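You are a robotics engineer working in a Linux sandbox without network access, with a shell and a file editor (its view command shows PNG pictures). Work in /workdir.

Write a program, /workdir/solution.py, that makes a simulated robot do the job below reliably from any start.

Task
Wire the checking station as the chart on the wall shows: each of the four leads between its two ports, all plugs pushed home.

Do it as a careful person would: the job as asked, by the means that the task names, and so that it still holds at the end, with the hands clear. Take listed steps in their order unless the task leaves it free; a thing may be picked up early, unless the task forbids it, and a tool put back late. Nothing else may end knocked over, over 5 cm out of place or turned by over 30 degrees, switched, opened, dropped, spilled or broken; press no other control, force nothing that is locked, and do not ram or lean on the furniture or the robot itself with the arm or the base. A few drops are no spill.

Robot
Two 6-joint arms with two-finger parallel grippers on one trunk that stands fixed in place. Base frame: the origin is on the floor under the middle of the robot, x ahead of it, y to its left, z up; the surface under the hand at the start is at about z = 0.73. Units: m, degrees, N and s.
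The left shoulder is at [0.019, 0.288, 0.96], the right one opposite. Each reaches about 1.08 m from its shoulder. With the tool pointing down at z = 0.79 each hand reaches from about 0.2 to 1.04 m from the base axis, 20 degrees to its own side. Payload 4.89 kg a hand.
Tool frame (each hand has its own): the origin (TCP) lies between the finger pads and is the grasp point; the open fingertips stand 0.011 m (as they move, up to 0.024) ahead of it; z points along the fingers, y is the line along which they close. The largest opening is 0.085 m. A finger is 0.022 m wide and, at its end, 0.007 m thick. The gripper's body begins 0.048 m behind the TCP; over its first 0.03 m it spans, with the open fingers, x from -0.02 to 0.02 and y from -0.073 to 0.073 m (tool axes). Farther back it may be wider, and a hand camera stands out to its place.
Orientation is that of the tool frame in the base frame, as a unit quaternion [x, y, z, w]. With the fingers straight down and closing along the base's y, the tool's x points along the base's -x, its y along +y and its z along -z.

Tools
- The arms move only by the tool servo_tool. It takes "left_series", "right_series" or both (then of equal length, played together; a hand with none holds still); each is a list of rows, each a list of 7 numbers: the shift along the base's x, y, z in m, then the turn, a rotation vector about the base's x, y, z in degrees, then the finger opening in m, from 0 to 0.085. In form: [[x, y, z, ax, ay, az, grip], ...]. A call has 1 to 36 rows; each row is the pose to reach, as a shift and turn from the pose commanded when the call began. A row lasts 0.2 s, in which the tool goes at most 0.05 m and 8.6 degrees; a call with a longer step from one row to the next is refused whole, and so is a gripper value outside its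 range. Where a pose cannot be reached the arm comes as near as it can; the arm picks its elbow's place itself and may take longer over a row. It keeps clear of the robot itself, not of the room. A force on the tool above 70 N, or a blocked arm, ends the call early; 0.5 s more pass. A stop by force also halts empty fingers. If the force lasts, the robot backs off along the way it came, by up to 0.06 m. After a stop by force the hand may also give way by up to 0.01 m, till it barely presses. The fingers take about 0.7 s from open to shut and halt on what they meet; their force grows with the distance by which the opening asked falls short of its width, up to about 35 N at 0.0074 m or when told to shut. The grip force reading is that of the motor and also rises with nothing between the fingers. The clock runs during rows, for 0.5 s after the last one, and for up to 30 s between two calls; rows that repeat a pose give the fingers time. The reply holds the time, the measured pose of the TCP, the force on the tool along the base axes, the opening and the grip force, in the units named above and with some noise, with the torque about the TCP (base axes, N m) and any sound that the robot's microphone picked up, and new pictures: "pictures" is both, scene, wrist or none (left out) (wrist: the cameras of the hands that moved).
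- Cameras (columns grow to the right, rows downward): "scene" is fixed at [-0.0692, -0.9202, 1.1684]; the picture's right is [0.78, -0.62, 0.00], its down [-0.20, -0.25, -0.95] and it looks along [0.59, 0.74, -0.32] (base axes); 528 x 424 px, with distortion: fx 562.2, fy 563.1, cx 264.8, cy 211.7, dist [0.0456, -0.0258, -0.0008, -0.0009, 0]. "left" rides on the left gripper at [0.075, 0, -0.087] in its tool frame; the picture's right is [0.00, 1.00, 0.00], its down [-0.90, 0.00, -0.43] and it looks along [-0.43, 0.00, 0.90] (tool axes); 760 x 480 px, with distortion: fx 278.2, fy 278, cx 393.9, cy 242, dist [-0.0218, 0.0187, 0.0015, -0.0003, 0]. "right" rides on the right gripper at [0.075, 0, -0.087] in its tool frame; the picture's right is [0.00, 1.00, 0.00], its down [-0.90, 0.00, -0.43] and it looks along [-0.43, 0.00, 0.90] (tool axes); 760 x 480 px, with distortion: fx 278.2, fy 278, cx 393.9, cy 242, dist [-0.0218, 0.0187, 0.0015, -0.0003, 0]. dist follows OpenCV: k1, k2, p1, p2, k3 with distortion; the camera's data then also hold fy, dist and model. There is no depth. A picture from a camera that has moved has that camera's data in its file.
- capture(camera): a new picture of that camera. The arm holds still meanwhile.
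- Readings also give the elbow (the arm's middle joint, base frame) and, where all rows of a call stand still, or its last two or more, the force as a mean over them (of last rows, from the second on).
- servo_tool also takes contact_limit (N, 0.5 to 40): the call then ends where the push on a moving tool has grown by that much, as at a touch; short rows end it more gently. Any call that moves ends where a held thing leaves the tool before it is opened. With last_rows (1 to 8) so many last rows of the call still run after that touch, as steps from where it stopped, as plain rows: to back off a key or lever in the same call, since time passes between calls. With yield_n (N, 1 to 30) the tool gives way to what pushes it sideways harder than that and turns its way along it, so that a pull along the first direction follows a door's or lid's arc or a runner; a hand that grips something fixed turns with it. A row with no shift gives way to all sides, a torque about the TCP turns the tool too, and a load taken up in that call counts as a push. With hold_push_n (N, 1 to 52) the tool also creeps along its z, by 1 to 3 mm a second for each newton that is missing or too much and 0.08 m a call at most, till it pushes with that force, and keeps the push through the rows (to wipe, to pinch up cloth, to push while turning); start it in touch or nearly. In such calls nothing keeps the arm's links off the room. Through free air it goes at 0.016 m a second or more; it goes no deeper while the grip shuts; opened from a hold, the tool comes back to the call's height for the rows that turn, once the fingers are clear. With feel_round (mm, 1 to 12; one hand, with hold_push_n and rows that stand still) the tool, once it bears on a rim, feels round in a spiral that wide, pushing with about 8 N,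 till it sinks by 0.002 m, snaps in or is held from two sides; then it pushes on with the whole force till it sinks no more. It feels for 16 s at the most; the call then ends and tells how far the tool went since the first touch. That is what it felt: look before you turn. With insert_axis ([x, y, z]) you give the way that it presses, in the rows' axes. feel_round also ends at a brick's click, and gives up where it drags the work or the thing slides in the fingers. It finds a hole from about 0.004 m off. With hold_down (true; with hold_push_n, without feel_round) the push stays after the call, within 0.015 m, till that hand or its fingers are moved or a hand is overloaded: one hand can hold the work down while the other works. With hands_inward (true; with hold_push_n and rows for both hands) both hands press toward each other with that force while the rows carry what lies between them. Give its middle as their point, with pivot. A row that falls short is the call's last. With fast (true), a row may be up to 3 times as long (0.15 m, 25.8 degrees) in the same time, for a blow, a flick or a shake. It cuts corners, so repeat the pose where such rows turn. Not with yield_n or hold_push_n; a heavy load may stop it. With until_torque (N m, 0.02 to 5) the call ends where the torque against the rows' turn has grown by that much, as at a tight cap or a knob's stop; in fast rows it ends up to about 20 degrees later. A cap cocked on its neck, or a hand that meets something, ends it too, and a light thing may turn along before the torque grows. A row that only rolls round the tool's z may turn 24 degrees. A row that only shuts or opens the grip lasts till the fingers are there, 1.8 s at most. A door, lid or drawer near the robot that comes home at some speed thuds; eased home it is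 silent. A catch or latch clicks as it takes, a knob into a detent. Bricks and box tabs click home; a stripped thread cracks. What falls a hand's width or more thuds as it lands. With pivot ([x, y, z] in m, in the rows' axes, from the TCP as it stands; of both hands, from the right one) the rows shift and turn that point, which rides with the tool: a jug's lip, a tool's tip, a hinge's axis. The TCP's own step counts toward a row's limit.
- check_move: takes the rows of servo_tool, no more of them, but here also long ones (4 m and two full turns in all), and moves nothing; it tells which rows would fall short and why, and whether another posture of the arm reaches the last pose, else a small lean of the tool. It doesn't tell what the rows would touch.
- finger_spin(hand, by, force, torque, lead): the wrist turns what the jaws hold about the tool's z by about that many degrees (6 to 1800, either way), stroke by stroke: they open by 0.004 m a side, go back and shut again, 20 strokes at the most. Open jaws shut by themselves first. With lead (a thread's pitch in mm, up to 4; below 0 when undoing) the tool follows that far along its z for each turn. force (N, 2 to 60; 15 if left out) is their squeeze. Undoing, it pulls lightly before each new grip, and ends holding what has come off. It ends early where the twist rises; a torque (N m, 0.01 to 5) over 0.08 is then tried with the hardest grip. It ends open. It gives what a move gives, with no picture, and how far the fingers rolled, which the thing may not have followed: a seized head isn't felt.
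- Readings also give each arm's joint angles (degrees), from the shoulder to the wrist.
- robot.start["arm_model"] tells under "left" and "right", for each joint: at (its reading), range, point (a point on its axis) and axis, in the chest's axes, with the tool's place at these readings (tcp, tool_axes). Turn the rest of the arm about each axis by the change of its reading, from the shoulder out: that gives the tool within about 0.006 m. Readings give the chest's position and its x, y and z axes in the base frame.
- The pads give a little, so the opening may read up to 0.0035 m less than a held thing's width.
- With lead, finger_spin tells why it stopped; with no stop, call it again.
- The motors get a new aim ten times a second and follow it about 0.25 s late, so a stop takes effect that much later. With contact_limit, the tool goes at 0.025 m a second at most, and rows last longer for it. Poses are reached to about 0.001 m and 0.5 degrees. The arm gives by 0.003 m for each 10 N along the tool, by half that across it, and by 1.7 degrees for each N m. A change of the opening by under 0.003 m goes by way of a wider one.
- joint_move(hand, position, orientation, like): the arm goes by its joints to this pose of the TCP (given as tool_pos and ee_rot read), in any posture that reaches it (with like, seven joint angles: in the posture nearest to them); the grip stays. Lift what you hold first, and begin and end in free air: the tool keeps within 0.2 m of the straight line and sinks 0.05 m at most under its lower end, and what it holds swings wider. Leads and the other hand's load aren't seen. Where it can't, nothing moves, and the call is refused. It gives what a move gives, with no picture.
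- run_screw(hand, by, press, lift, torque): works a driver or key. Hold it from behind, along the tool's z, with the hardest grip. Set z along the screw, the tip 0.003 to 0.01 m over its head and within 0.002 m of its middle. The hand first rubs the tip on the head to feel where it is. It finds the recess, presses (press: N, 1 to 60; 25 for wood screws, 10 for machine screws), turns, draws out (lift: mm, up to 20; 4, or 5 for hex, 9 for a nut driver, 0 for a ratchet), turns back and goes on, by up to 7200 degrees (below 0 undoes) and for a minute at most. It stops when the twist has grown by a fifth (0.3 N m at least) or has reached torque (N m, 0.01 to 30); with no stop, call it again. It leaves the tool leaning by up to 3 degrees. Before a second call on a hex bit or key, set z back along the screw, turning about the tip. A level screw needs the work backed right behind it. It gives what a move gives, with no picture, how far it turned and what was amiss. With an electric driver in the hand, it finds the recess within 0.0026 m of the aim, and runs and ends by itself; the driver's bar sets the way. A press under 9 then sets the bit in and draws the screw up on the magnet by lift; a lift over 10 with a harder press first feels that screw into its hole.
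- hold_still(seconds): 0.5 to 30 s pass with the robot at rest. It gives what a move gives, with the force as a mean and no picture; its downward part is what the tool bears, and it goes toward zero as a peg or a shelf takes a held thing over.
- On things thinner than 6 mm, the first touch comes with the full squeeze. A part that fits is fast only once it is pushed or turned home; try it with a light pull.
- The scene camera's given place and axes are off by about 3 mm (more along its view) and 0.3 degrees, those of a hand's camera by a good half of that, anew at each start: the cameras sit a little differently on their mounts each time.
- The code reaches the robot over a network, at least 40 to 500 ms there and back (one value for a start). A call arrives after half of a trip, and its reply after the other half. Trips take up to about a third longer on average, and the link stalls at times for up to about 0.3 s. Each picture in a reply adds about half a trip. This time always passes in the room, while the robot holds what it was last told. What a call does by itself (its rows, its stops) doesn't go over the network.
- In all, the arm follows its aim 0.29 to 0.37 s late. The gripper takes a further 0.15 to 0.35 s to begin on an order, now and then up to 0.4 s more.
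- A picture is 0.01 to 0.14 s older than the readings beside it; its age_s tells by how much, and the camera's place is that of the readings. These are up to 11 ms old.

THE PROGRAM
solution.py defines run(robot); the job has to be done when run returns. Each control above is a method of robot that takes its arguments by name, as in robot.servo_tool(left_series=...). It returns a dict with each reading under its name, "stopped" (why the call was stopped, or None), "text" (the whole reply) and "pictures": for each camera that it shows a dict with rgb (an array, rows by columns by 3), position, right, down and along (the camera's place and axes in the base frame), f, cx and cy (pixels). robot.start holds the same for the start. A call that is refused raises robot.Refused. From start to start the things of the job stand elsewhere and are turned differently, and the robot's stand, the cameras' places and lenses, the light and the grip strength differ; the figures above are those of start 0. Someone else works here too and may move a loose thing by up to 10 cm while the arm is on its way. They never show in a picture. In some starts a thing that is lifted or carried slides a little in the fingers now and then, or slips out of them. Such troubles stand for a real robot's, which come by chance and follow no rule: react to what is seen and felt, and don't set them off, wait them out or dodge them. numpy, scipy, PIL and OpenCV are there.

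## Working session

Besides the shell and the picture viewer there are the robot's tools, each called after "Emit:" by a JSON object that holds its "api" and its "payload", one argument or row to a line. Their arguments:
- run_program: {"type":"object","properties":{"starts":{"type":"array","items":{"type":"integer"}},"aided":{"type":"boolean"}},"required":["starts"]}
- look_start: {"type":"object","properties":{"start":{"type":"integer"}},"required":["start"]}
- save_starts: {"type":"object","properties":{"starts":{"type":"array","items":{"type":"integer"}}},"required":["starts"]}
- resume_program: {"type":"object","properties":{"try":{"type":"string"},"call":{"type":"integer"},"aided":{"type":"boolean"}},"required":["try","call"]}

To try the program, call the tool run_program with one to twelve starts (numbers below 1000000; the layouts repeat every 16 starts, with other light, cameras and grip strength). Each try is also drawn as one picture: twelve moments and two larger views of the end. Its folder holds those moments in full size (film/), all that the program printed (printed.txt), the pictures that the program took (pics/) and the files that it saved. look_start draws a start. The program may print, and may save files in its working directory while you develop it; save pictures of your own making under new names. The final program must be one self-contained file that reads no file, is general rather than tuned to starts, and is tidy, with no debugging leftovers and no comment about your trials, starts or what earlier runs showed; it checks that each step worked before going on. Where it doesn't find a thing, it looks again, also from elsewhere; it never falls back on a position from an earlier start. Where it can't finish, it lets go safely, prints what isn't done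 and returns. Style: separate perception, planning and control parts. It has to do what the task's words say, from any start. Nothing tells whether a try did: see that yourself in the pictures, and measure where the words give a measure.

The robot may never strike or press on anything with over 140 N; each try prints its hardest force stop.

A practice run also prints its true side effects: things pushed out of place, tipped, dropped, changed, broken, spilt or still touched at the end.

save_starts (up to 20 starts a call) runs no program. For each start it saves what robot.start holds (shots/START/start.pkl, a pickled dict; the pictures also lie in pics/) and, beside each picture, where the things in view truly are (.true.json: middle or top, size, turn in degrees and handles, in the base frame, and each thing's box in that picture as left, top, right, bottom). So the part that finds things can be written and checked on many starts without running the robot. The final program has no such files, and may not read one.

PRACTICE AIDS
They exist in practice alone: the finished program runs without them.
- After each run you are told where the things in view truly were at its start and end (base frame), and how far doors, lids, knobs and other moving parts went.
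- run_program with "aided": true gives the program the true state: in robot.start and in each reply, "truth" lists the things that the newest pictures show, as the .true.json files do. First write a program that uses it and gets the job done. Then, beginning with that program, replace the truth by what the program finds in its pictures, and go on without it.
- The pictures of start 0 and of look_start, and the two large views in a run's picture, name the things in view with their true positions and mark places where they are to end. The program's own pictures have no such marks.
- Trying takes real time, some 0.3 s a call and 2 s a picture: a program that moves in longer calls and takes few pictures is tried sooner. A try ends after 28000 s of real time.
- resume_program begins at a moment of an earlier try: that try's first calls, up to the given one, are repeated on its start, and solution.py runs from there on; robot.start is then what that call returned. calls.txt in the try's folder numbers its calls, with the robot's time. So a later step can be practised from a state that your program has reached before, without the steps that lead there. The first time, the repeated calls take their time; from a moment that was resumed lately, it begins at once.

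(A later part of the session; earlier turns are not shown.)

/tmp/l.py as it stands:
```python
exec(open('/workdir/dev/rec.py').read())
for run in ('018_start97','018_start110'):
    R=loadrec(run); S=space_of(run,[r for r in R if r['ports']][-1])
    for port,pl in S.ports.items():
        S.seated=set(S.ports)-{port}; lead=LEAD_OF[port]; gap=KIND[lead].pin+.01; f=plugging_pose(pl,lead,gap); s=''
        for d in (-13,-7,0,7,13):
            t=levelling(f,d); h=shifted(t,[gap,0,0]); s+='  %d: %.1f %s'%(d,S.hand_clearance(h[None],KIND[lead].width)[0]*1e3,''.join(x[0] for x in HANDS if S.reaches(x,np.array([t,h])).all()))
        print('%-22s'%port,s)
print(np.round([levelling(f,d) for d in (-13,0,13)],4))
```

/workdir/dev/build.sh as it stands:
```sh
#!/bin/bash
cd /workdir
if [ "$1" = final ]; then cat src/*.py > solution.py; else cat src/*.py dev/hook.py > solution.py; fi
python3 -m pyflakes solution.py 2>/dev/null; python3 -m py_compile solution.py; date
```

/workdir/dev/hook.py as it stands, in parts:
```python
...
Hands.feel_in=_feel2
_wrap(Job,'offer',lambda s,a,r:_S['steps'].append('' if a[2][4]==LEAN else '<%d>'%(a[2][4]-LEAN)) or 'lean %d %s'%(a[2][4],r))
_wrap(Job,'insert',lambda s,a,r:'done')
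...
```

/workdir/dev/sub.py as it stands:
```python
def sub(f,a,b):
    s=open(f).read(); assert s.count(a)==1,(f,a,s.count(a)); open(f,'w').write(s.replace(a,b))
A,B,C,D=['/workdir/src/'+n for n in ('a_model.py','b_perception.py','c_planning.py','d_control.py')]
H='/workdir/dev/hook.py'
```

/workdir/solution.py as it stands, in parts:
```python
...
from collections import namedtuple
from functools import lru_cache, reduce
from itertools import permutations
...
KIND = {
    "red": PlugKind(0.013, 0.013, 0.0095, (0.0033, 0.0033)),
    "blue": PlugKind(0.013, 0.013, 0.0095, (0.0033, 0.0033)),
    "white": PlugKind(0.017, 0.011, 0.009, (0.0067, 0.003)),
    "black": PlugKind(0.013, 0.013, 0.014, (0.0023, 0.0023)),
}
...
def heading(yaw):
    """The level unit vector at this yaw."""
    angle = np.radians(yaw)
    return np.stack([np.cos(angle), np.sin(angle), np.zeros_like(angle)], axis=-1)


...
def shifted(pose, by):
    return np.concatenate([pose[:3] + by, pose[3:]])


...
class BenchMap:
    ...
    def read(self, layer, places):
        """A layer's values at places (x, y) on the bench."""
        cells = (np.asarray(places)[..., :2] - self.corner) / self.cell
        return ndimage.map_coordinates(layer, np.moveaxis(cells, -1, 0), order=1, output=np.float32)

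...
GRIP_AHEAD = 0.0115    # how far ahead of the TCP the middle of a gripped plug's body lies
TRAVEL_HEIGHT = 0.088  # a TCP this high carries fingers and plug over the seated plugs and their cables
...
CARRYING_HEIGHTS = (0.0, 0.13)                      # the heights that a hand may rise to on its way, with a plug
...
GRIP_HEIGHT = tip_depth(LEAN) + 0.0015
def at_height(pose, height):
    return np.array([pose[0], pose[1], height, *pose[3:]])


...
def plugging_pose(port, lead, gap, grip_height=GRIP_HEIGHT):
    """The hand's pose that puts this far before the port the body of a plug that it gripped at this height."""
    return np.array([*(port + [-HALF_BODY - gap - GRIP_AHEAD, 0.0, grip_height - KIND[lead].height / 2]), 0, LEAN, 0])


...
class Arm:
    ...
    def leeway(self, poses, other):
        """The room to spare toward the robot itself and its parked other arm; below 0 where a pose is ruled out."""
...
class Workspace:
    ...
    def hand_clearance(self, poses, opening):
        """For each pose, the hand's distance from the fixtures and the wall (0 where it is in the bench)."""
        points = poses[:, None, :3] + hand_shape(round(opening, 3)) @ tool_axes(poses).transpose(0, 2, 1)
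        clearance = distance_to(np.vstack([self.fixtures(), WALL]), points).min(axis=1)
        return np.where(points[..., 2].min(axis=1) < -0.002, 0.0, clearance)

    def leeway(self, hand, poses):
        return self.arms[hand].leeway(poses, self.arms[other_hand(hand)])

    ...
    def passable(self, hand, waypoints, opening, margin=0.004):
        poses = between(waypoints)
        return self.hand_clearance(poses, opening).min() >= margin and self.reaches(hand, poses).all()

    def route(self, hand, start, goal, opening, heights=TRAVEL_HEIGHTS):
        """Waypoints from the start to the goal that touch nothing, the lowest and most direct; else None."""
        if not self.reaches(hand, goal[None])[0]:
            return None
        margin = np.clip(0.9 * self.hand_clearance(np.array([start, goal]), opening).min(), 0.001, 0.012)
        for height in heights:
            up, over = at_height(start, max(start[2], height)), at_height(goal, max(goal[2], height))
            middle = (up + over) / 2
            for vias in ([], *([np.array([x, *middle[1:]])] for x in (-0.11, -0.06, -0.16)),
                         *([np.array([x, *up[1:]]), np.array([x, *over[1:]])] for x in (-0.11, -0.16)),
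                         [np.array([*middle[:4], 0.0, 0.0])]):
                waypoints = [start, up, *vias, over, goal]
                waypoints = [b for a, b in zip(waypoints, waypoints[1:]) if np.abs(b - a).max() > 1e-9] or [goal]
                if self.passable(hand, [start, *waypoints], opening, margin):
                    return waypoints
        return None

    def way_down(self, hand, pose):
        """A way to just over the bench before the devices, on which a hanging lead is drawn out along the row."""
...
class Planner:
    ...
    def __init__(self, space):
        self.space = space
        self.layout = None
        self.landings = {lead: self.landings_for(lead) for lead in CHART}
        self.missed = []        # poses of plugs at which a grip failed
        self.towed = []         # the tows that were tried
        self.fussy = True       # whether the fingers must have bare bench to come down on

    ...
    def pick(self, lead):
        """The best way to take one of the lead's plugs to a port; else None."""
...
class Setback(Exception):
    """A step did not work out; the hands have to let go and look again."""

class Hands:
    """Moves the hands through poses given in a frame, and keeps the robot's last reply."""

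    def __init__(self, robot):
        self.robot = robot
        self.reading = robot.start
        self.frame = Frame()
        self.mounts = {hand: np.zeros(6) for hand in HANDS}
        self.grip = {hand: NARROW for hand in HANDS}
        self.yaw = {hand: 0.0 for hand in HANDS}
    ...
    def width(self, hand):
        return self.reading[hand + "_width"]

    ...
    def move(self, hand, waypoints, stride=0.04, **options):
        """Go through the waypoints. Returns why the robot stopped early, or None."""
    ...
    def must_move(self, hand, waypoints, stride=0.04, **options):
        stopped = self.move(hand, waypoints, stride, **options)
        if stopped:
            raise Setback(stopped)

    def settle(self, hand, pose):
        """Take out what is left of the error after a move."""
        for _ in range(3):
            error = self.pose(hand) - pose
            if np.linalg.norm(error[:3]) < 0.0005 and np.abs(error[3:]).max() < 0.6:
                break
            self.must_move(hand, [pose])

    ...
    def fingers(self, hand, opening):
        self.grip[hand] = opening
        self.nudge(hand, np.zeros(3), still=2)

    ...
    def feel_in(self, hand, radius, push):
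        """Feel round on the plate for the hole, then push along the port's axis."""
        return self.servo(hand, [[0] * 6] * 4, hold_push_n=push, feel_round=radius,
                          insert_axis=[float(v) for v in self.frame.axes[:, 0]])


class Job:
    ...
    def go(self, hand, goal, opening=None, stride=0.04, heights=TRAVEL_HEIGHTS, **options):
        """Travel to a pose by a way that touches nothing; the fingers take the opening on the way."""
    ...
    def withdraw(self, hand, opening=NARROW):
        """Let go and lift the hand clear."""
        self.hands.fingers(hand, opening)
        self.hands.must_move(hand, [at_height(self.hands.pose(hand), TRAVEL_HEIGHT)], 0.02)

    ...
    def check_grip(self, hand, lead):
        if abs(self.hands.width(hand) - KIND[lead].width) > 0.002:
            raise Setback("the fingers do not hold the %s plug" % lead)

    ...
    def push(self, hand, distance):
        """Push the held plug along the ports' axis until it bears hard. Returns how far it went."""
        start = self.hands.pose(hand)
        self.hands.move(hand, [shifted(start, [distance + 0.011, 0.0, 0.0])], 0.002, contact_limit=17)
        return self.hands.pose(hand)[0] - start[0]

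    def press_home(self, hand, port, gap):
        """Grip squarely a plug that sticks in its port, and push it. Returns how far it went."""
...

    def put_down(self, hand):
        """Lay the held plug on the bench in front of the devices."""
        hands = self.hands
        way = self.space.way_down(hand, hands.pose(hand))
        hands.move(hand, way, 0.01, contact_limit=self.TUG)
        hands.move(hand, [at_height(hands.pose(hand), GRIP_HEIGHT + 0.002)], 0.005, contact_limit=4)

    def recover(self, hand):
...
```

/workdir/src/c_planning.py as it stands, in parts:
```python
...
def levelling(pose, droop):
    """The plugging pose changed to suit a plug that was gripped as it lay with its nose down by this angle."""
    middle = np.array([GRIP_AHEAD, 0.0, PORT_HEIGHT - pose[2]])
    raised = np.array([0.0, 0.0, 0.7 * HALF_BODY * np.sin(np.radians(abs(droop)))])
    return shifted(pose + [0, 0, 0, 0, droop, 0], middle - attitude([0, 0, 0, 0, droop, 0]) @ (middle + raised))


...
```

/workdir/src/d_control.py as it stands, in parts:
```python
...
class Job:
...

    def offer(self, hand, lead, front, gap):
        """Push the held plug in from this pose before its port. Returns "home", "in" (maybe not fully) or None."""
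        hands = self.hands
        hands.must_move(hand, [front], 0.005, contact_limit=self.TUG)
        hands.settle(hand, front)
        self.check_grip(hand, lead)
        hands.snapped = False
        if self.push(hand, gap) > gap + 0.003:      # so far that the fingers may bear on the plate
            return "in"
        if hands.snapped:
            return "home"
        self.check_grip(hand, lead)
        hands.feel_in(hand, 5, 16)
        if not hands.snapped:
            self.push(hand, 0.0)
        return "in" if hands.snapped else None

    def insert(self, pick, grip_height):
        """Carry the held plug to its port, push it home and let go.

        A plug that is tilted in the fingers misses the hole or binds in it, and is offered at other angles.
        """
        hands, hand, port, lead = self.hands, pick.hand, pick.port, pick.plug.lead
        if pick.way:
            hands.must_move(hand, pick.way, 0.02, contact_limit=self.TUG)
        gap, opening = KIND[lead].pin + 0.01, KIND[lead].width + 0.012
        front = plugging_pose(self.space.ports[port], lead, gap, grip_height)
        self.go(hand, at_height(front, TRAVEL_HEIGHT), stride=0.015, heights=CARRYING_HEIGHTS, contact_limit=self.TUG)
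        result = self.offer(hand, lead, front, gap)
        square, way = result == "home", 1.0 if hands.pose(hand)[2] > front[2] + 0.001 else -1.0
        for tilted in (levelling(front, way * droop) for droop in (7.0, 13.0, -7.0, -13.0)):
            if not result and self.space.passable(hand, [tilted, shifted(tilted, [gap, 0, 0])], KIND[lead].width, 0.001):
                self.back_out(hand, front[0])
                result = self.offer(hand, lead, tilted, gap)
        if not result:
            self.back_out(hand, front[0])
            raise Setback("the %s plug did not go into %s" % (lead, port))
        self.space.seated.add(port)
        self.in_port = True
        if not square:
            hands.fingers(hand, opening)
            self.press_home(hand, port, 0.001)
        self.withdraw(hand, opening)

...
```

```bash
cd /workdir && cat > /tmp/e.py <<'EOF'
exec(open('/workdir/dev/sub.py').read())
sub(D,'''            if not result and self.space.passable(hand, [tilted, shifted(tilted, [gap, 0, 0])], KIND[lead].width, 0.001):
''','''            if not result and self.space.can_push(hand, tilted, gap, KIND[lead].width):
''')
sub(C,'''    def route(self, hand,''','''    def can_push(self, hand, pose, distance, opening):
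        """Whether the hand can just push from this pose toward the devices."""
        ends = np.array([pose, shifted(pose, [distance, 0.0, 0.0])])
        return self.hand_clearance(ends, opening).min() > 0.002 and self.leeway(hand, ends).min() > -0.008

    def route(self, hand,''')
sub(D,'''        """Lay the held plug on the bench in front of the devices."""
        hands = self.hands
        way = self.space.way_down(hand, hands.pose(hand))
        hands.move(hand, way, 0.01, contact_limit=self.TUG)
        hands.move(hand, [at_height(hands.pose(hand), GRIP_HEIGHT + 0.002)], 0.005, contact_limit=4)
''','''        """Lay the held plug on the bench in front of the devices; the lead's other plug is tried next."""
        hands = self.hands
        hands.move(hand, self.space.way_down(hand, hands.pose(hand)), 0.01, contact_limit=self.TUG)
        hands.move(hand, [at_height(hands.pose(hand), GRIP_HEIGHT + 0.002)], 0.005, contact_limit=4)
        pose = hands.pose(hand)
        self.planner.missed.append(shifted(pose, heading(pose[3]) * GRIP_AHEAD))
''')
sub(C,'''# poses of plugs at which a grip failed''','''# where plugs lie that could not be gripped, carried or plugged in''')
EOF
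python3 /tmp/e.py; sed -i "s/''.join(x\[0\] for x in HANDS if S.reaches(x,np.array(\[t,h\])).all())/str(np.round(S.leeway('right',np.array([t,h])).min(),3))/" /tmp/l.py; export OMP_NUM_THREADS=1; python3 /tmp/l.py | head -3; dev/build.sh; cat dev/fault.py >> solution.py; echo "_PDROP,_PSLIDE,_ANG=0,1,13" >> solution.py
```

```text
count button OUT         -13: 4.1 0.061  -7: 4.1 0.035  0: 4.4 0.006  7: 4.8 -0.02  13: 5.1 -1.0
piece counter BUTTON     -13: 4.1 0.071  -7: 4.1 0.048  0: 4.4 0.022  7: 4.8 0.0  13: 5.1 -0.012
piece counter POWER      -13: 3.9 0.091  -7: 3.9 0.07  0: 4.4 0.047  7: 5.0 0.028  13: 5.3 0.018
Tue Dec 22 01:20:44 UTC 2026
```

Emit:
{"api": "run_program", "payload": {
  "starts": [176,179,183,187,188,190],
  "aided": true
}}

```text
start 176: the program ran to its end; ended at 776 s after 282 calls; force stops 0; side effects: none; picture: runs/025_start176/film.png
truly, at the start (base frame, m): red lead middle [0.505, 0.103, 0.733]; red lead plug middle [0.474, 0.276, 0.736], turned 11.0 degrees; red lead plug middle [0.544, -0.068, 0.736], turned -169.0 degrees; blue lead middle [0.525, 0.013, 0.734]; blue lead plug middle [0.522, 0.188, 0.736], turned 7.0 degrees; blue lead plug middle [0.531, -0.163, 0.736], turned -178.0 degrees; white lead middle [0.422, -0.347, 0.732]; white lead plug middle [0.394, -0.174, 0.735], turned 11.0 degrees; white lead plug middle [0.459, -0.519, 0.735], turned -169.0 degrees; black lead middle [0.383, -0.245, 0.734]; black lead plug middle [0.423, -0.072, 0.736], turned -14.0 degrees; black lead plug middle [0.334, -0.417, 0.736], turned 166.0 degrees
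truly, at the end (base frame, m): red lead middle [0.451, 0.109, 0.749]; red lead plug middle [0.541, 0.059, 0.772], turned -90.0 degrees; red lead plug middle [0.54, 0.16, 0.771], turned -90.0 degrees; blue lead middle [0.451, -0.079, 0.75]; blue lead plug middle [0.541, 0.005, 0.771], turned -90.0 degrees; blue lead plug middle [0.541, -0.16, 0.772], turned -90.0 degrees; white lead middle [0.468, -0.16, 0.758]; white lead plug middle [0.541, -0.272, 0.772], turned -90.0 degrees; white lead plug middle [0.541, -0.049, 0.772], turned -90.0 degrees; black lead middle [0.445, -0.381, 0.752]; black lead plug middle [0.543, -0.328, 0.772], turned -90.0 degrees; black lead plug middle [0.543, -0.43, 0.772], turned -90.0 degrees
All four leads are plugged in and checked.
L(~0)P(~5)ff<7>hTL(~0)hP(~8)f<7>hL(~-3)P(~-6)L(~-3)fhP(~2) 194MB

start 179: the program ran to its end; ended at 879 s after 319 calls; force stops 0; side effects: none; picture: runs/025_start179/film.png
truly, at the start (base frame, m): red lead middle [0.565, 0.276, 0.733]; red lead plug middle [0.606, 0.447, 0.736], turned -12.0 degrees; red lead plug middle [0.533, 0.104, 0.736], turned 168.0 degrees; blue lead middle [0.427, 0.088, 0.733]; blue lead plug middle [0.461, 0.261, 0.736], turned -10.0 degrees; blue lead plug middle [0.401, -0.086, 0.736], turned 170.0 degrees; white lead middle [0.558, -0.168, 0.732]; white lead plug middle [0.54, 0.006, 0.735], turned 7.0 degrees; white lead plug middle [0.583, -0.342, 0.735], turned -173.0 degrees; black lead middle [0.539, -0.291, 0.733]; black lead plug middle [0.501, -0.118, 0.736], turned 14.0 degrees; black lead plug middle [0.586, -0.463, 0.736], turned -166.0 degrees
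truly, at the end (base frame, m): red lead middle [0.494, 0.207, 0.75]; red lead plug middle [0.591, 0.26, 0.772], turned -90.0 degrees; red lead plug middle [0.59, 0.159, 0.771], turned -90.0 degrees; blue lead middle [0.508, 0.022, 0.749]; blue lead plug middle [0.591, -0.06, 0.772], turned -90.0 degrees; blue lead plug middle [0.59, 0.105, 0.771], turned -90.0 degrees; white lead middle [0.511, -0.061, 0.752]; white lead plug middle [0.59, 0.051, 0.771], turned -89.0 degrees; white lead plug middle [0.59, -0.172, 0.772], turned -90.0 degrees; black lead middle [0.503, -0.277, 0.751]; black lead plug middle [0.593, -0.33, 0.772], turned -90.0 degrees; black lead plug middle [0.593, -0.228, 0.772], turned -90.0 degrees
All four leads are plugged in and checked.
TTL(~-5)P(~6)f<7>hL(~-8)fhP(~9)fhL(~-6)P(~7)f<7>hL(~9)ff<7>hP(~7)ff<7>h 189MB

start 183: the program ran to its end; ended at 992 s after 361 calls; force stops 0; side effects: none; picture: runs/025_start183/film.png
truly, at the start (base frame, m): red lead middle [0.613, 0.148, 0.733]; red lead plug middle [0.59, 0.322, 0.736], turned 9.0 degrees; red lead plug middle [0.645, -0.025, 0.736], turned -171.0 degrees; blue lead middle [0.519, 0.192, 0.733]; blue lead plug middle [0.536, 0.367, 0.736], turned -4.0 degrees; blue lead plug middle [0.511, 0.016, 0.736], turned 176.0 degrees; white lead middle [0.554, -0.34, 0.732]; white lead plug middle [0.62, -0.178, 0.735], turned -21.0 degrees; white lead plug middle [0.496, -0.506, 0.735], turned 159.0 degrees; black lead middle [0.546, -0.198, 0.733]; black lead plug middle [0.604, -0.03, 0.736], turned -18.0 degrees; black lead plug middle [0.496, -0.369, 0.736], turned 162.0 degrees
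truly, at the end (base frame, m): red lead middle [0.552, 0.16, 0.75]; red lead plug middle [0.64, 0.109, 0.771], turned -90.0 degrees; red lead plug middle [0.641, 0.21, 0.772], turned -90.0 degrees; blue lead middle [0.559, -0.027, 0.747]; blue lead plug middle [0.64, -0.11, 0.771], turned -90.0 degrees; blue lead plug middle [0.64, 0.055, 0.773], turned -90.0 degrees; white lead middle [0.57, -0.109, 0.751]; white lead plug middle [0.64, -0.221, 0.771], turned -90.0 degrees; white lead plug middle [0.64, 0.001, 0.772], turned -90.0 degrees; black lead middle [0.544, -0.326, 0.749]; black lead plug middle [0.643, -0.278, 0.772], turned -90.0 degrees; black lead plug middle [0.643, -0.38, 0.771], turned -90.0 degrees
All four leads are plugged in and checked.
TL(~1)hP(~-10)fhL(~-11)ff<7>f<13>f<-7>f<-13>!L(~6)f<7>hP(~-5)L(~7)ff<7>f<13>hP(~-2)L(~2)hP(~-5) 211MB

start 187: the program ran to its end; ended at 991 s after 379 calls; force stops 0; side effects: none; picture: runs/025_start187/film.png
truly, at the start (base frame, m): red lead middle [0.547, 0.265, 0.733]; red lead plug middle [0.598, 0.433, 0.736], turned -13.0 degrees; red lead plug middle [0.52, 0.09, 0.736], turned 167.0 degrees; blue lead middle [0.506, 0.17, 0.733]; blue lead plug middle [0.525, 0.346, 0.736], turned 0.0 degrees; blue lead plug middle [0.523, -0.006, 0.736], turned 180.0 degrees; white lead middle [0.429, -0.286, 0.732]; white lead plug middle [0.439, -0.111, 0.735], turned -2.0 degrees; white lead plug middle [0.427, -0.462, 0.735], turned 178.0 degrees; black lead middle [0.511, -0.297, 0.733]; black lead plug middle [0.521, -0.12, 0.736], turned -2.0 degrees; black lead plug middle [0.509, -0.476, 0.736], turned 178.0 degrees
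truly, at the end (base frame, m): red lead middle [0.447, 0.163, 0.751]; red lead plug middle [0.54, 0.109, 0.773], turned -89.0 degrees; red lead plug middle [0.54, 0.21, 0.771], turned -89.0 degrees; blue lead middle [0.45, -0.033, 0.751]; blue lead plug middle [0.541, 0.055, 0.772], turned -89.0 degrees; blue lead plug middle [0.541, -0.11, 0.772], turned -90.0 degrees; white lead middle [0.462, -0.11, 0.753]; white lead plug middle [0.541, 0.001, 0.772], turned -90.0 degrees; white lead plug middle [0.54, -0.222, 0.773], turned -90.0 degrees; black lead middle [0.453, -0.328, 0.749]; black lead plug middle [0.543, -0.38, 0.772], turned -89.0 degrees; black lead plug middle [0.543, -0.278, 0.772], turned -90.0 degrees
All four leads are plugged in and checked.
TTL(~1)P(~4)fhL(~11)ff<7>f<13>f<-7>f<-13>!L(~-9)fhP(~-2)TL(~1)fhP(~-5)L(~-8)ff<-7>f<-13><7>hP(~-2) 205MB

start 188: the program ran to its end; ended at 816 s after 286 calls; force stops 0; side effects: none; picture: runs/025_start188/film.png
truly, at the start (base frame, m): red lead middle [0.61, 0.129, 0.733]; red lead plug middle [0.652, 0.301, 0.736], turned -10.0 degrees; red lead plug middle [0.567, -0.042, 0.736], turned 165.0 degrees; blue lead middle [0.554, 0.156, 0.734]; blue lead plug middle [0.503, 0.324, 0.736], turned 15.0 degrees; blue lead plug middle [0.62, -0.004, 0.737], turned -161.0 degrees; white lead middle [0.548, -0.37, 0.732]; white lead plug middle [0.508, -0.199, 0.735], turned 15.0 degrees; white lead plug middle [0.596, -0.539, 0.735], turned -165.0 degrees; black lead middle [0.609, -0.345, 0.733]; black lead plug middle [0.591, -0.168, 0.736], turned 7.0 degrees; black lead plug middle [0.635, -0.521, 0.736], turned -173.0 degrees
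truly, at the end (base frame, m): red lead middle [0.544, 0.109, 0.751]; red lead plug middle [0.64, 0.16, 0.773], turned -90.0 degrees; red lead plug middle [0.64, 0.06, 0.771], turned -91.0 degrees; blue lead middle [0.559, -0.077, 0.75]; blue lead plug middle [0.641, -0.16, 0.772], turned -90.0 degrees; blue lead plug middle [0.641, 0.005, 0.772], turned -90.0 degrees; white lead middle [0.57, -0.16, 0.751]; white lead plug middle [0.64, -0.272, 0.773], turned -91.0 degrees; white lead plug middle [0.64, -0.049, 0.771], turned -90.0 degrees; black lead middle [0.544, -0.378, 0.751]; black lead plug middle [0.643, -0.328, 0.772], turned -90.0 degrees; black lead plug middle [0.643, -0.43, 0.772], turned -90.0 degrees
All four leads are plugged in and checked.
L(~-4)P(~10)ff<7>hTL(~-11)f<-7>hP(~-1)L(~8)fhP(~-9)fhL(~-6)fhP(~2) 189MB

start 190: the program ran to its end; ended at 743 s after 275 calls; force stops 0; side effects: none; picture: runs/025_start190/film.png
truly, at the start (base frame, m): red lead middle [0.573, 0.271, 0.733]; red lead plug middle [0.564, 0.447, 0.736], turned 4.0 degrees; red lead plug middle [0.59, 0.096, 0.736], turned -176.0 degrees; blue lead middle [0.401, 0.148, 0.733]; blue lead plug middle [0.389, 0.324, 0.736], turned 6.0 degrees; blue lead plug middle [0.422, -0.026, 0.736], turned -175.0 degrees; white lead middle [0.423, -0.157, 0.732]; white lead plug middle [0.383, 0.014, 0.735], turned 15.0 degrees; white lead plug middle [0.471, -0.326, 0.735], turned -166.0 degrees; black lead middle [0.549, -0.292, 0.733]; black lead plug middle [0.563, -0.115, 0.736], turned -3.0 degrees; black lead plug middle [0.542, -0.47, 0.736], turned 177.0 degrees
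truly, at the end (base frame, m): red lead middle [0.502, 0.209, 0.75]; red lead plug middle [0.59, 0.159, 0.773], turned -90.0 degrees; red lead plug middle [0.59, 0.26, 0.771], turned -90.0 degrees; blue lead middle [0.509, 0.023, 0.748]; blue lead plug middle [0.591, -0.06, 0.772], turned -90.0 degrees; blue lead plug middle [0.59, 0.105, 0.773], turned -90.0 degrees; white lead middle [0.521, -0.06, 0.748]; white lead plug middle [0.59, -0.172, 0.771], turned -90.0 degrees; white lead plug middle [0.59, 0.051, 0.771], turned -89.0 degrees; black lead middle [0.503, -0.277, 0.75]; black lead plug middle [0.593, -0.33, 0.772], turned -90.0 degrees; black lead plug middle [0.593, -0.228, 0.772], turned -90.0 degrees
All four leads are plugged in and checked.
L(~5)fhP(~1)L(~9)f<7>hP(~-10)fhL(~3)fhP(~-5)fhL(~6)hP(~6)ff<7>h 191MB
```

```bash
cd /workdir; for r in 183 187; do n=$(grep -n 'SETBACK' runs/025_start$r/log.txt | head -1 | cut -d: -f1); sed -n "$((n-46)),${n}p" runs/025_start$r/log.txt | grep 'truth\|offer\|feel\|17}' | sed "s/stopped in row.*the commanded pose.\{0,30\}//; s/{'hold.*5}/FEEL/; s/the right tool went since the first touch//" | cut -c1-170; echo; done
```

```text
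   #119 t332 r [-0.0436, 0.1017, 0.0688] [0.5, 24.7, -0.3] F[-3.6, 0.8, -0.4] w0.0128 {'contact_limit': 17} 
offer (0.1s) lean 25 None
      truth black ahead 21.3 side 0.1 above -14.1 yaw 0 tilt 109 [0.762, 0.791]
   #126 t340 r [-0.0448, 0.1028, 0.0602] [-0.1, 31.7, -0.0] F[-0.9, -0.4, -0.4] w0.0128 {'contact_limit': 17} 
   #127 t357 r [-0.0445, 0.1001, 0.0651] [0.5, 31.8, 0.2] F[-7.9, 0.2, -0.1] w0.0128 FEEL  [': [0.0, -0.0027, 0.0048]']
   #128 t359 r [-0.0441, 0.0999, 0.0654] [0.4, 31.4, 0.2] F[-3.8, 0.2, 0.1] w0.0128 {'contact_limit': 17} 
offer (0.1s) lean 32 None
      truth black ahead 22.2 side 0.5 above -10.6 yaw 0 tilt 117 [0.758, 0.793]
   #134 t366 r [-0.0444, 0.1025, 0.0576] [-0.2, 37.9, -0.3] F[-0.6, -0.3, -0.6] w0.0128 {'contact_limit': 17} 
   #135 t384 r [-0.0443, 0.1002, 0.0624] [-0.0, 37.9, -0.2] F[-7.9, -0.1, -0.1] w0.0128 FEEL  [': [0.0001, -0.0023, 0.0049]']
   #136 t386 r [-0.0409, 0.0998, 0.0594] [-0.0, 37.2, -0.2] F[0.2, -0.1, 0.5] w0.0128 {'contact_limit': 17} 
offer (0.1s) lean 38 None
      truth black ahead 15.6 side 0.0 above -16.5 yaw -0 tilt 106 [0.762, 0.789]
   #143 t394 r [-0.0397, 0.1026, 0.0624] [0.1, 17.6, 0.1] F[-1.6, -0.4, -0.9] w0.0128 {'contact_limit': 17} 
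   #144 t412 r [-0.0395, 0.0998, 0.0673] [0.3, 17.4, 0.2] F[-8.0, 0.1, -0.1] w0.0128 FEEL  [': [0.0001, -0.0027, 0.0048]']
   #145 t414 r [-0.0385, 0.0992, 0.0663] [0.3, 17.4, -0.0] F[-3.4, 1.0, 0.0] w0.0128 {'contact_limit': 17} 
offer (0.1s) lean 18 None
      truth black ahead 13.4 side -0.5 above -17.6 yaw -0 tilt 103 [0.762, 0.787]
   #152 t422 r [-0.0376, 0.1027, 0.0632] [0.2, 11.5, 0.0] F[-1.8, 0.4, 0.1] w0.0128 {'contact_limit': 17} 
   #153 t439 r [-0.0375, 0.0999, 0.0677] [0.2, 11.5, 0.2] F[-8.0, 0.1, -0.1] w0.0128 FEEL  [': [0.0001, -0.0029, 0.0048]']
   #154 t441 r [-0.0369, 0.0993, 0.067] [0.2, 11.4, 0.1] F[-4.2, 0.3, -1.3] w0.0128 {'contact_limit': 17} 
offer (0.1s) lean 12 None

offer (0.1s) lean 25 None
      truth black ahead 7.0 side -0.5 above -22.1 yaw -0 tilt 85 [0.761, 0.778]
   #127 t345 r [-0.0338, 0.1012, 0.0611] [0.2, 31.9, -0.1] F[-1.5, 0.6, 0.8] w0.0129 {'contact_limit': 17} 
   #128 t352 r [-0.0246, 0.101, 0.0658] [1.2, 31.8, 1.5] F[-7.5, 0.8, 1.4] w0.0129 FEEL t since the first touch: [0.0091, 0.0, 0.005]']
   #129 t353 r [-0.0244, 0.1011, 0.066] [1.1, 31.3, 1.4] F[-0.4, -0.2, -0.9] w0.0129 {'contact_limit': 17} 
offer (0.1s) lean 32 None
      truth black ahead 9.7 side 0.1 above -21.4 yaw 0 tilt 91 [0.76, 0.775]
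   #136 t363 r [-0.0359, 0.1018, 0.0583] [0.2, 37.6, -0.4] F[-1.5, 0.5, -1.1] w0.0129 {'contact_limit': 17} 
   #137 t369 r [-0.0242, 0.1026, 0.0631] [-0.1, 37.1, -0.4] F[-7.4, -0.2, 0.7] w0.0129 FEEL t since the first touch: [0.0117, 0.0007, 0.0047]']
   #138 t370 r [-0.0242, 0.1026, 0.0632] [-0.1, 37.0, -0.5] F[-2.1, -0.4, 0.1] w0.0129 {'contact_limit': 17} 
offer (0.1s) lean 38 None
      truth black ahead 1.7 side 0.2 above -22.5 yaw -0 tilt 72 [0.756, 0.785]
   #145 t381 r [-0.0268, 0.1018, 0.0642] [-0.2, 17.2, 0.2] F[-0.7, -0.2, -0.4] w0.0129 {'contact_limit': 17} 
   #146 t398 r [-0.0266, 0.0991, 0.0694] [-0.0, 17.6, 0.4] F[-7.9, 0.3, 0.0] w0.0129 FEEL  [': [0.0002, -0.0024, 0.0052]']
   #147 t400 r [-0.0265, 0.0987, 0.0695] [0.2, 17.1, 0.5] F[-4.0, 1.4, 1.6] w0.0129 {'contact_limit': 17} 
offer (0.1s) lean 18 None
      truth black ahead -0.9 side -0.2 above -22.5 yaw 1 tilt 66 [0.753, 0.786]
   #154 t410 r [-0.0237, 0.1025, 0.0634] [0.5, 11.5, -0.1] F[-2.7, 1.0, 0.7] w0.0129 {'contact_limit': 17} 
   #155 t427 r [-0.0235, 0.0993, 0.068] [0.2, 11.6, 0.2] F[-7.9, 0.3, -0.0] w0.0129 FEEL  [': [0.0002, -0.0029, 0.0048]']
   #156 t429 r [-0.023, 0.0989, 0.0672] [0.1, 11.1, -0.1] F[-4.8, 0.3, 1.0] w0.0129 {'contact_limit': 17} 
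offer (0.1s) lean 12 None
```

```bash
cd /workdir && cat > /tmp/e.py <<'EOF'
exec(open('/workdir/dev/sub.py').read())
s=open(D).read()
a=s.index('    def offer(self'); b=s.index('    def put_down(')
s=s[:a]+'''    def at_plate(self, hand):
        """Whether the fingers themselves bear on the plate, so that the plug they hold can go no farther."""
        return self.space.hand_clearance(self.hands.pose(hand)[None], self.hands.width(hand))[0] < 0.0015

    def offer(self, hand, lead, front, gap):
        """Push the held plug in from this pose before its port, feeling for the hole if need be."""
        hands = self.hands
        hands.must_move(hand, [front], 0.005, contact_limit=self.TUG)
        hands.settle(hand, front)
        self.check_grip(hand, lead)
        hands.snapped = False
        self.push(hand, gap)
        if self.at_plate(hand):
            return Fit.STICKS
        if hands.snapped:
            return Fit.HOME
        self.check_grip(hand, lead)
        touch = hands.pose(hand)[0]
        hands.feel_in(hand, 5, 16)
        if not hands.snapped:
            self.push(hand, 0.0)
        if hands.snapped or self.at_plate(hand):
            return Fit.STICKS
        return Fit.BINDS if hands.pose(hand)[0] > touch + 0.0015 else Fit.MISSES

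    def back_out(self, hand, x):
        self.hands.must_move(hand, [np.array([x, *self.hands.pose(hand)[1:]])], 0.005)

    def plug_in(self, hand, lead, front, gap):
        """Offer the held plug till it is in: level, then as if it were tilted in the fingers. Returns its fit."""
        fit = self.offer(hand, lead, front, gap)
        drooping = fit is Fit.BINDS and self.hands.pose(hand)[2] > front[2]
        for droop in np.array([7.0, 13.0, -7.0, -13.0]) * (1 if drooping else -1):
            tilted = levelling(front, droop)
            if fit < Fit.STICKS and self.space.can_push(hand, tilted, gap, KIND[lead].width):
                self.back_out(hand, front[0])
                fit = self.offer(hand, lead, tilted, gap)
        if fit < Fit.STICKS:
            self.back_out(hand, front[0])
            raise Setback("the %s plug did not go into its port" % lead)
        return fit

    def insert(self, pick, grip_height):
        """Carry the held plug to its port, push it home and let go."""
        hands, hand, port, lead = self.hands, pick.hand, pick.port, pick.plug.lead
        if pick.way:
            hands.must_move(hand, pick.way, 0.02, contact_limit=self.TUG)
        gap, opening = KIND[lead].pin + 0.01, KIND[lead].width + 0.012
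        front = plugging_pose(self.space.ports[port], lead, gap, grip_height)
        self.go(hand, at_height(front, TRAVEL_HEIGHT), stride=0.015, heights=CARRYING_HEIGHTS, contact_limit=self.TUG)
        fit = self.plug_in(hand, lead, front, gap)
        self.space.seated.add(port)
        self.in_port = True
        if fit is not Fit.HOME:
            hands.fingers(hand, opening)
            self.press_home(hand, port, 0.001)
        self.withdraw(hand, opening)

'''+s[b:]
open(D,'w').write(s)
sub(D,'''class Hands:
''','''class Fit(IntEnum):
    """How far a push got a plug into its port."""
    MISSES = 0
    BINDS = 1       # the pin is in the hole, but askew
    STICKS = 2      # it can be let go, but needs another push
    HOME = 3


class Hands:
''')
sub(A,'''from functools import''','''from enum import IntEnum
from functools import''')
sub(H,"(a[2][4],r))","(a[2][4],r.name))")
EOF
python3 /tmp/e.py; dev/build.sh; cat dev/fault.py >> solution.py; echo "_PDROP,_PSLIDE,_ANG=.4,.3,8" >> solution.py; grep 'next_step\|SETB\|INJ' runs/024_start165/log.txt | sed -n 3,26p | cut -c1-140; export OMP_NUM_THREADS=1; python3 dev/seq.py 024_start165:2-10
```

```text
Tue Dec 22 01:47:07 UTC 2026
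INJECT slide -3.2 -6.1
next_step (0.1s) LICK right white(-0.098,-0.019,264 q0.74 n84) -> power unit COUNTER open 0.029 cost 0 [-0.16, 0.18, 75.0] over []
INJECT drop white [-0.118, 0.24, 0.425, -95.877, 25.192, 0.13]
next_step (0.6s) T right black [0.003, -0.075, -82.5, 0.0] -> [-0.071, -0.105, -0.838]
next_step (0.1s) LICK right white(-0.087,0.265,314 q0.39 n45) -> power unit COUNTER open 0.029 cost 0 [-0.16, 0.18, 75.0] over []
SETBACK in look_closely the white plug is not where it was seen
next_step (0.1s) LICK right white(-0.088,0.266,314 q0.37 n45) -> power unit COUNTER open 0.029 cost 0 [-0.16, 0.18, 75.0] over []
SETBACK in look_closely the white plug is not where it was seen
next_step (0.2s) T right white [-0.115, 0.296, -46.507, 0.0] -> [-0.143, 0.324, -46.075]
SETBACK in tow the fingers came down on something
next_step (0.1s) LICK left white(-0.100,0.282,316 q0.36 n40) -> power unit COUNTER open 0.029 cost 0 [-0.16, 0.18, 75.0] over []
SETBACK in take the fingers do not hold the white plug
next_step (0.1s) LICK left white(-0.101,0.289,322 q0.51 n40) -> power unit COUNTER open 0.029 cost 0 [-0.16, 0.18, 75.0] over []
SETBACK in look_closely the white plug is not where it was seen
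next_step (0.2s) T left white [-0.13, 0.326, -55.614, 0.0] -> [-0.102, 0.355, -92.937]
next_step (0.4s) T left white [-0.091, 0.387, 79.668, 0.0] -> [-0.091, 0.427, 81.255]
next_step (0.1s) LICK left white(-0.103,0.332,262 q0.77 n84) -> power unit COUNTER open 0.029 cost 0 [-0.16, 0.18, 75.0] over ['red'] NOT FU
SETBACK in look_closely the white plug is not where it was seen
next_step (0.2s) LICK left white(-0.096,0.360,258 q0.68 n84) -> power unit COUNTER open 0.029 cost 0 [-0.16, 0.18, 75.0] over ['red'] NOT FU
next_step (0.1s) PICK right white(-0.179,0.148,256 q0.72 n84) -> piece counter POWER open 0.029 cost 0  over [] NOT FUSSY
INJECT slide -0.9 -4.4
next_step (0.2s) LICK left blue(-0.188,0.350,272 q0.73 n84) -> power unit VACUUM open 0.025 cost 0 [-0.18, 0.24, 70.0] over []
INJECT slide 1.9 6.5
INJECT drop blue [-0.19, 0.389, 0.44, 8.141, 25.123, 0.045]
```

View /tmp/a.png

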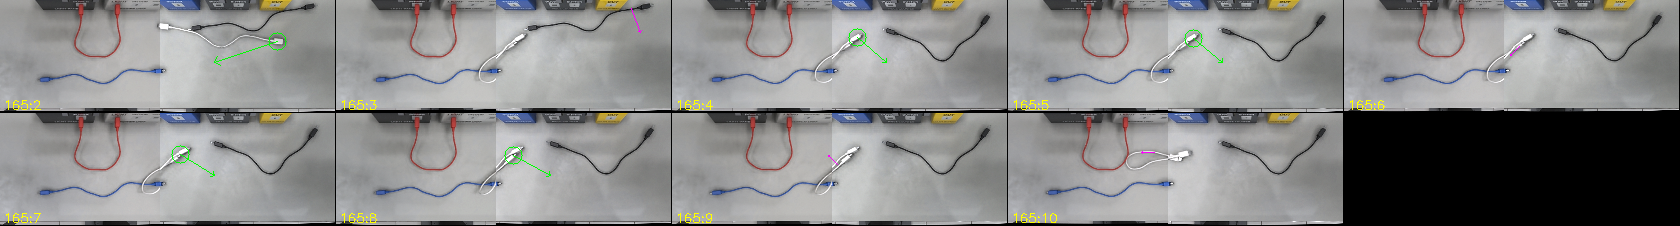

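Emit:
{"api": "run_program", "payload": {
  "starts": [165,171,160,177,182,186,180,191],
  "aided": true
}}

```text
start 165: the program ran to its end; ended at 943 s after 289 calls; force stops 0; side effects: none; picture: runs/026_start165/film.png
truly, at the start (base frame, m): red lead middle [0.493, 0.254, 0.733]; red lead plug middle [0.47, 0.428, 0.736], turned 9.0 degrees; red lead plug middle [0.523, 0.081, 0.736], turned -171.0 degrees; blue lead middle [0.35, 0.195, 0.733]; blue lead plug middle [0.341, 0.37, 0.736], turned 4.0 degrees; blue lead plug middle [0.367, 0.02, 0.736], turned -176.0 degrees; white lead middle [0.47, -0.175, 0.733]; white lead plug middle [0.504, -0.001, 0.735], turned -7.0 degrees; white lead plug middle [0.459, -0.349, 0.735], turned 173.0 degrees; black lead middle [0.521, -0.275, 0.733]; black lead plug middle [0.499, -0.097, 0.736], turned 11.0 degrees; black lead plug middle [0.566, -0.447, 0.736], turned -169.0 degrees
truly, at the end (base frame, m): red lead middle [0.452, 0.208, 0.749]; red lead plug middle [0.54, 0.159, 0.773], turned -90.0 degrees; red lead plug middle [0.54, 0.26, 0.771], turned -90.0 degrees; blue lead middle [0.454, 0.019, 0.752]; blue lead plug middle [0.54, 0.105, 0.771], turned 0.0 degrees; blue lead plug middle [0.541, -0.06, 0.772], turned 7.0 degrees; white lead middle [0.468, -0.055, 0.754]; white lead plug middle [0.54, -0.172, 0.772], turned -90.0 degrees; white lead plug middle [0.54, 0.051, 0.772], turned -90.0 degrees; black lead middle [0.451, -0.274, 0.75]; black lead plug middle [0.543, -0.33, 0.772], turned -90.0 degrees; black lead plug middle [0.543, -0.228, 0.772], turned -90.0 degrees
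All four leads are plugged in and checked.
L(d22)L(d34)LPL(d33)L(~-4)PL(~0)fhP(~-5)TL(~-2)P 198MB

start 171: the program ran to its end; ended at 1320 s after 443 calls; force stops 0; side effects: white lead a on the floor; white lead b on the floor; picture: runs/026_start171/film.png
truly, at the start (base frame, m): red lead middle [0.547, 0.265, 0.733]; red lead plug middle [0.598, 0.433, 0.736], turned -13.0 degrees; red lead plug middle [0.52, 0.091, 0.736], turned 167.0 degrees; blue lead middle [0.506, 0.17, 0.733]; blue lead plug middle [0.525, 0.346, 0.736], turned 0.0 degrees; blue lead plug middle [0.523, -0.005, 0.736], turned 180.0 degrees; white lead middle [0.429, -0.286, 0.732]; white lead plug middle [0.439, -0.111, 0.735], turned -2.0 degrees; white lead plug middle [0.427, -0.461, 0.735], turned 178.0 degrees; black lead middle [0.511, -0.297, 0.733]; black lead plug middle [0.521, -0.12, 0.736], turned -2.0 degrees; black lead plug middle [0.509, -0.475, 0.736], turned 178.0 degrees
truly, at the end (base frame, m): red lead middle [0.448, 0.164, 0.751]; red lead plug middle [0.541, 0.109, 0.772], turned -90.0 degrees; red lead plug middle [0.541, 0.21, 0.772], turned -90.0 degrees; blue lead middle [0.45, -0.032, 0.751]; blue lead plug middle [0.54, 0.055, 0.773], turned -90.0 degrees; blue lead plug middle [0.541, -0.11, 0.771], turned -90.0 degrees; white lead middle [0.274, -0.422, 0.004]; white lead plug middle [0.1, -0.428, 0.005], turned 95.0 degrees; black lead middle [0.453, -0.328, 0.75]; black lead plug middle [0.543, -0.38, 0.772], turned -89.0 degrees; black lead plug middle [0.543, -0.278, 0.772], turned -90.0 degrees
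Not done: no plug in piece counter POWER, power unit COUNTER
TTL(~5)(d44)L(s17)L(d23)L(~3)fhP(~-6)fhTLPLf<7>PNNN 257MB

start 160: the program ran to its end; ended at 927 s after 327 calls; force stops 0; side effects: none; picture: runs/026_start160/film.png
truly, at the start (base frame, m): red lead middle [0.505, 0.103, 0.733]; red lead plug middle [0.474, 0.276, 0.736], turned 11.0 degrees; red lead plug middle [0.544, -0.068, 0.736], turned -169.0 degrees; blue lead middle [0.525, 0.013, 0.734]; blue lead plug middle [0.522, 0.188, 0.736], turned 7.0 degrees; blue lead plug middle [0.531, -0.163, 0.736], turned -178.0 degrees; white lead middle [0.422, -0.347, 0.732]; white lead plug middle [0.394, -0.174, 0.735], turned 11.0 degrees; white lead plug middle [0.459, -0.519, 0.735], turned -169.0 degrees; black lead middle [0.383, -0.245, 0.734]; black lead plug middle [0.423, -0.072, 0.736], turned -14.0 degrees; black lead plug middle [0.334, -0.417, 0.736], turned 166.0 degrees
truly, at the end (base frame, m): red lead middle [0.452, 0.107, 0.751]; red lead plug middle [0.54, 0.059, 0.773], turned -90.0 degrees; red lead plug middle [0.541, 0.16, 0.772], turned -90.0 degrees; blue lead middle [0.451, -0.077, 0.751]; blue lead plug middle [0.54, 0.005, 0.773], turned -90.0 degrees; blue lead plug middle [0.541, -0.16, 0.772], turned -90.0 degrees; white lead middle [0.468, -0.16, 0.758]; white lead plug middle [0.541, -0.272, 0.772], turned -90.0 degrees; white lead plug middle [0.54, -0.049, 0.772], turned -89.0 degrees; black lead middle [0.445, -0.379, 0.751]; black lead plug middle [0.543, -0.328, 0.772], turned -90.0 degrees; black lead plug middle [0.543, -0.43, 0.772], turned -90.0 degrees
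All four leads are plugged in and checked.
L(s34)TL(s24)LP(~3)L(~1)hPL(~1)PLff<-7>f<-13><7>P(d9)P 197MB

start 177: the program ran to its end; ended at 1215 s after 448 calls; force stops 0; side effects: none; picture: runs/026_start177/film.png
truly, at the start (base frame, m): red lead middle [0.44, 0.096, 0.733]; red lead plug middle [0.428, 0.271, 0.736], turned 5.0 degrees; red lead plug middle [0.459, -0.079, 0.736], turned -175.0 degrees; blue lead middle [0.389, 0.201, 0.733]; blue lead plug middle [0.401, 0.377, 0.736], turned -3.0 degrees; blue lead plug middle [0.385, 0.026, 0.736], turned 177.0 degrees; white lead middle [0.354, -0.35, 0.732]; white lead plug middle [0.381, -0.177, 0.735], turned -8.0 degrees; white lead plug middle [0.334, -0.525, 0.735], turned 172.0 degrees; black lead middle [0.464, -0.384, 0.733]; black lead plug middle [0.486, -0.208, 0.736], turned -6.0 degrees; black lead plug middle [0.449, -0.562, 0.736], turned 174.0 degrees
truly, at the end (base frame, m): red lead middle [0.395, 0.104, 0.76]; red lead plug middle [0.491, 0.16, 0.772], turned -11.0 degrees; red lead plug middle [0.491, 0.059, 0.772], turned -178.0 degrees; blue lead middle [0.409, -0.077, 0.75]; blue lead plug middle [0.491, -0.16, 0.773], turned -90.0 degrees; blue lead plug middle [0.49, 0.005, 0.773], turned -90.0 degrees; white lead middle [0.266, -0.36, 0.744]; white lead plug middle [0.317, -0.263, 0.738], turned -55.0 degrees; white lead plug middle [0.336, -0.312, 0.738], turned -47.0 degrees; black lead middle [0.401, -0.388, 0.751]; black lead plug middle [0.493, -0.328, 0.772], turned -89.0 degrees; black lead plug middle [0.493, -0.43, 0.772], turned -90.0 degrees
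Not done: no plug in piece counter POWER, power unit COUNTER
L!L(s21)L(~-6)f<-7>Pff<-7>f<-13>!TTL!P(d9)L(~7)fhP(~4)fhL(d42)LTTPP?N?N?N? 232MB

start 182: the program ran to its end; ended at 965 s after 322 calls; force stops 0; side effects: none; picture: runs/026_start182/film.png
truly, at the start (base frame, m): red lead middle [0.496, 0.264, 0.733]; red lead plug middle [0.548, 0.432, 0.736], turned -13.0 degrees; red lead plug middle [0.469, 0.09, 0.736], turned 167.0 degrees; blue lead middle [0.349, 0.15, 0.733]; blue lead plug middle [0.363, 0.325, 0.736], turned -3.0 degrees; blue lead plug middle [0.344, -0.026, 0.736], turned 177.0 degrees; white lead middle [0.28, -0.246, 0.732]; white lead plug middle [0.269, -0.071, 0.735], turned 5.0 degrees; white lead plug middle [0.3, -0.421, 0.735], turned -175.0 degrees; black lead middle [0.45, -0.283, 0.733]; black lead plug middle [0.408, -0.11, 0.736], turned 15.0 degrees; black lead plug middle [0.501, -0.454, 0.736], turned -165.0 degrees
truly, at the end (base frame, m): red lead middle [0.397, 0.164, 0.751]; red lead plug middle [0.491, 0.109, 0.771], turned -90.0 degrees; red lead plug middle [0.491, 0.21, 0.772], turned -90.0 degrees; blue lead middle [0.408, -0.027, 0.748]; blue lead plug middle [0.49, -0.11, 0.771], turned -90.0 degrees; blue lead plug middle [0.491, 0.055, 0.771], turned -90.0 degrees; white lead middle [0.215, -0.332, 0.724]; white lead plug middle [0.301, -0.25, 0.738], turned -122.0 degrees; white lead plug middle [0.304, -0.397, 0.738], turned -32.0 degrees; black lead middle [0.394, -0.327, 0.751]; black lead plug middle [0.493, -0.278, 0.772], turned -90.0 degrees; black lead plug middle [0.493, -0.38, 0.772], turned -90.0 degrees
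Not done: no plug in piece counter POWER, power unit COUNTER
LP(d9)PL(d36)L(d26)L(~-7)P(~-5)TLPN?N?N? 225MB

start 186: the program ran to its end; ended at 889 s after 330 calls; force stops 0; side effects: none; picture: runs/026_start186/film.png
truly, at the start (base frame, m): red lead middle [0.372, 0.195, 0.735]; red lead plug middle [0.422, 0.363, 0.736], turned -15.0 degrees; red lead plug middle [0.335, 0.023, 0.737], turned 167.0 degrees; blue lead middle [0.366, 0.126, 0.734]; blue lead plug middle [0.314, 0.294, 0.736], turned 17.0 degrees; blue lead plug middle [0.428, -0.038, 0.736], turned -160.0 degrees; white lead middle [0.304, -0.288, 0.732]; white lead plug middle [0.328, -0.114, 0.735], turned -7.0 degrees; white lead plug middle [0.287, -0.463, 0.735], turned 173.0 degrees; black lead middle [0.474, -0.296, 0.733]; black lead plug middle [0.458, -0.119, 0.736], turned 7.0 degrees; black lead plug middle [0.499, -0.473, 0.736], turned -173.0 degrees
truly, at the end (base frame, m): red lead middle [0.395, 0.159, 0.751]; red lead plug middle [0.491, 0.21, 0.772], turned -90.0 degrees; red lead plug middle [0.491, 0.109, 0.772], turned -90.0 degrees; blue lead middle [0.41, -0.027, 0.747]; blue lead plug middle [0.491, -0.11, 0.772], turned -90.0 degrees; blue lead plug middle [0.491, 0.055, 0.772], turned -90.0 degrees; white lead middle [0.412, -0.11, 0.752]; white lead plug middle [0.49, 0.001, 0.772], turned -89.0 degrees; white lead plug middle [0.49, -0.222, 0.772], turned -90.0 degrees; black lead middle [0.403, -0.327, 0.75]; black lead plug middle [0.493, -0.38, 0.772], turned -90.0 degrees; black lead plug middle [0.493, -0.278, 0.772], turned -90.0 degrees
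All four leads are plugged in and checked.
LP(~-1)TTL(~-3)f<-7>PL(~4)fhP(s9)P(d9)PL(~7)(d23)L(~2)Pfh 196MB

start 180: the program ran to its end; ended at 840 s after 320 calls; force stops 0; side effects: red lead a on the floor; red lead b on the floor; picture: runs/026_start180/film.png
truly, at the start (base frame, m): red lead middle [0.637, 0.32, 0.733]; red lead plug middle [0.678, 0.492, 0.736], turned -15.0 degrees; red lead plug middle [0.61, 0.146, 0.736], turned 169.0 degrees; blue lead middle [0.447, 0.126, 0.733]; blue lead plug middle [0.461, 0.301, 0.736], turned -3.0 degrees; blue lead plug middle [0.441, -0.05, 0.736], turned 177.0 degrees; white lead middle [0.554, -0.21, 0.732]; white lead plug middle [0.562, -0.035, 0.735], turned -1.0 degrees; white lead plug middle [0.553, -0.386, 0.735], turned 179.0 degrees; black lead middle [0.622, -0.287, 0.733]; black lead plug middle [0.593, -0.112, 0.736], turned 11.0 degrees; black lead plug middle [0.659, -0.462, 0.736], turned -169.0 degrees
truly, at the end (base frame, m): red lead middle [0.252, 0.534, 0.012]; red lead plug middle [0.409, 0.463, 0.007], turned 178.0 degrees; red lead plug middle [0.108, 0.64, 0.007], turned 143.0 degrees; blue lead middle [0.551, 0.022, 0.751]; blue lead plug middle [0.641, 0.105, 0.772], turned -90.0 degrees; blue lead plug middle [0.641, -0.06, 0.772], turned -90.0 degrees; white lead middle [0.562, -0.06, 0.753]; white lead plug middle [0.64, 0.051, 0.772], turned -90.0 degrees; white lead plug middle [0.64, -0.172, 0.773], turned -90.0 degrees; black lead middle [0.553, -0.276, 0.75]; black lead plug middle [0.643, -0.33, 0.772], turned -90.0 degrees; black lead plug middle [0.643, -0.228, 0.772], turned -90.0 degrees
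Not done: no plug in power unit LIGHT, light panel POWER
TL(~-1)P(d9)Pff<7>hLP(~4)fhLP(~2)TL(d44)NNN 240MB

start 191: the program ran to its end; ended at 946 s after 310 calls; force stops 0; side effects: none; picture: runs/026_start191/film.png
truly, at the start (base frame, m): red lead middle [0.487, 0.17, 0.734]; red lead plug middle [0.48, 0.346, 0.736], turned 0.0 degrees; red lead plug middle [0.483, -0.006, 0.736], turned -180.0 degrees; blue lead middle [0.517, 0.346, 0.733]; blue lead plug middle [0.578, 0.511, 0.736], turned -19.0 degrees; blue lead plug middle [0.463, 0.179, 0.736], turned 161.0 degrees; white lead middle [0.554, -0.163, 0.732]; white lead plug middle [0.554, 0.012, 0.735], turned 1.0 degrees; white lead plug middle [0.562, -0.339, 0.735], turned -179.0 degrees; black lead middle [0.477, -0.085, 0.733]; black lead plug middle [0.527, 0.085, 0.736], turned -15.0 degrees; black lead plug middle [0.434, -0.258, 0.736], turned 165.0 degrees
truly, at the end (base frame, m): red lead middle [0.554, 0.259, 0.749]; red lead plug middle [0.641, 0.209, 0.771], turned -90.0 degrees; red lead plug middle [0.641, 0.31, 0.772], turned -90.0 degrees; blue lead middle [0.55, 0.073, 0.75]; blue lead plug middle [0.641, 0.155, 0.772], turned -90.0 degrees; blue lead plug middle [0.64, -0.01, 0.771], turned -91.0 degrees; white lead middle [0.57, -0.01, 0.754]; white lead plug middle [0.64, -0.122, 0.772], turned -90.0 degrees; white lead plug middle [0.64, 0.101, 0.773], turned -89.0 degrees; black lead middle [0.554, -0.226, 0.748]; black lead plug middle [0.643, -0.28, 0.772], turned -91.0 degrees; black lead plug middle [0.643, -0.178, 0.772], turned -90.0 degrees
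All four leads are plugged in and checked.
L(~0)hPL(d44)L(~-1)fhP(~0)L(~-6)(d14)LP(~-3)L(d26)LPff<7>h 197MB
```

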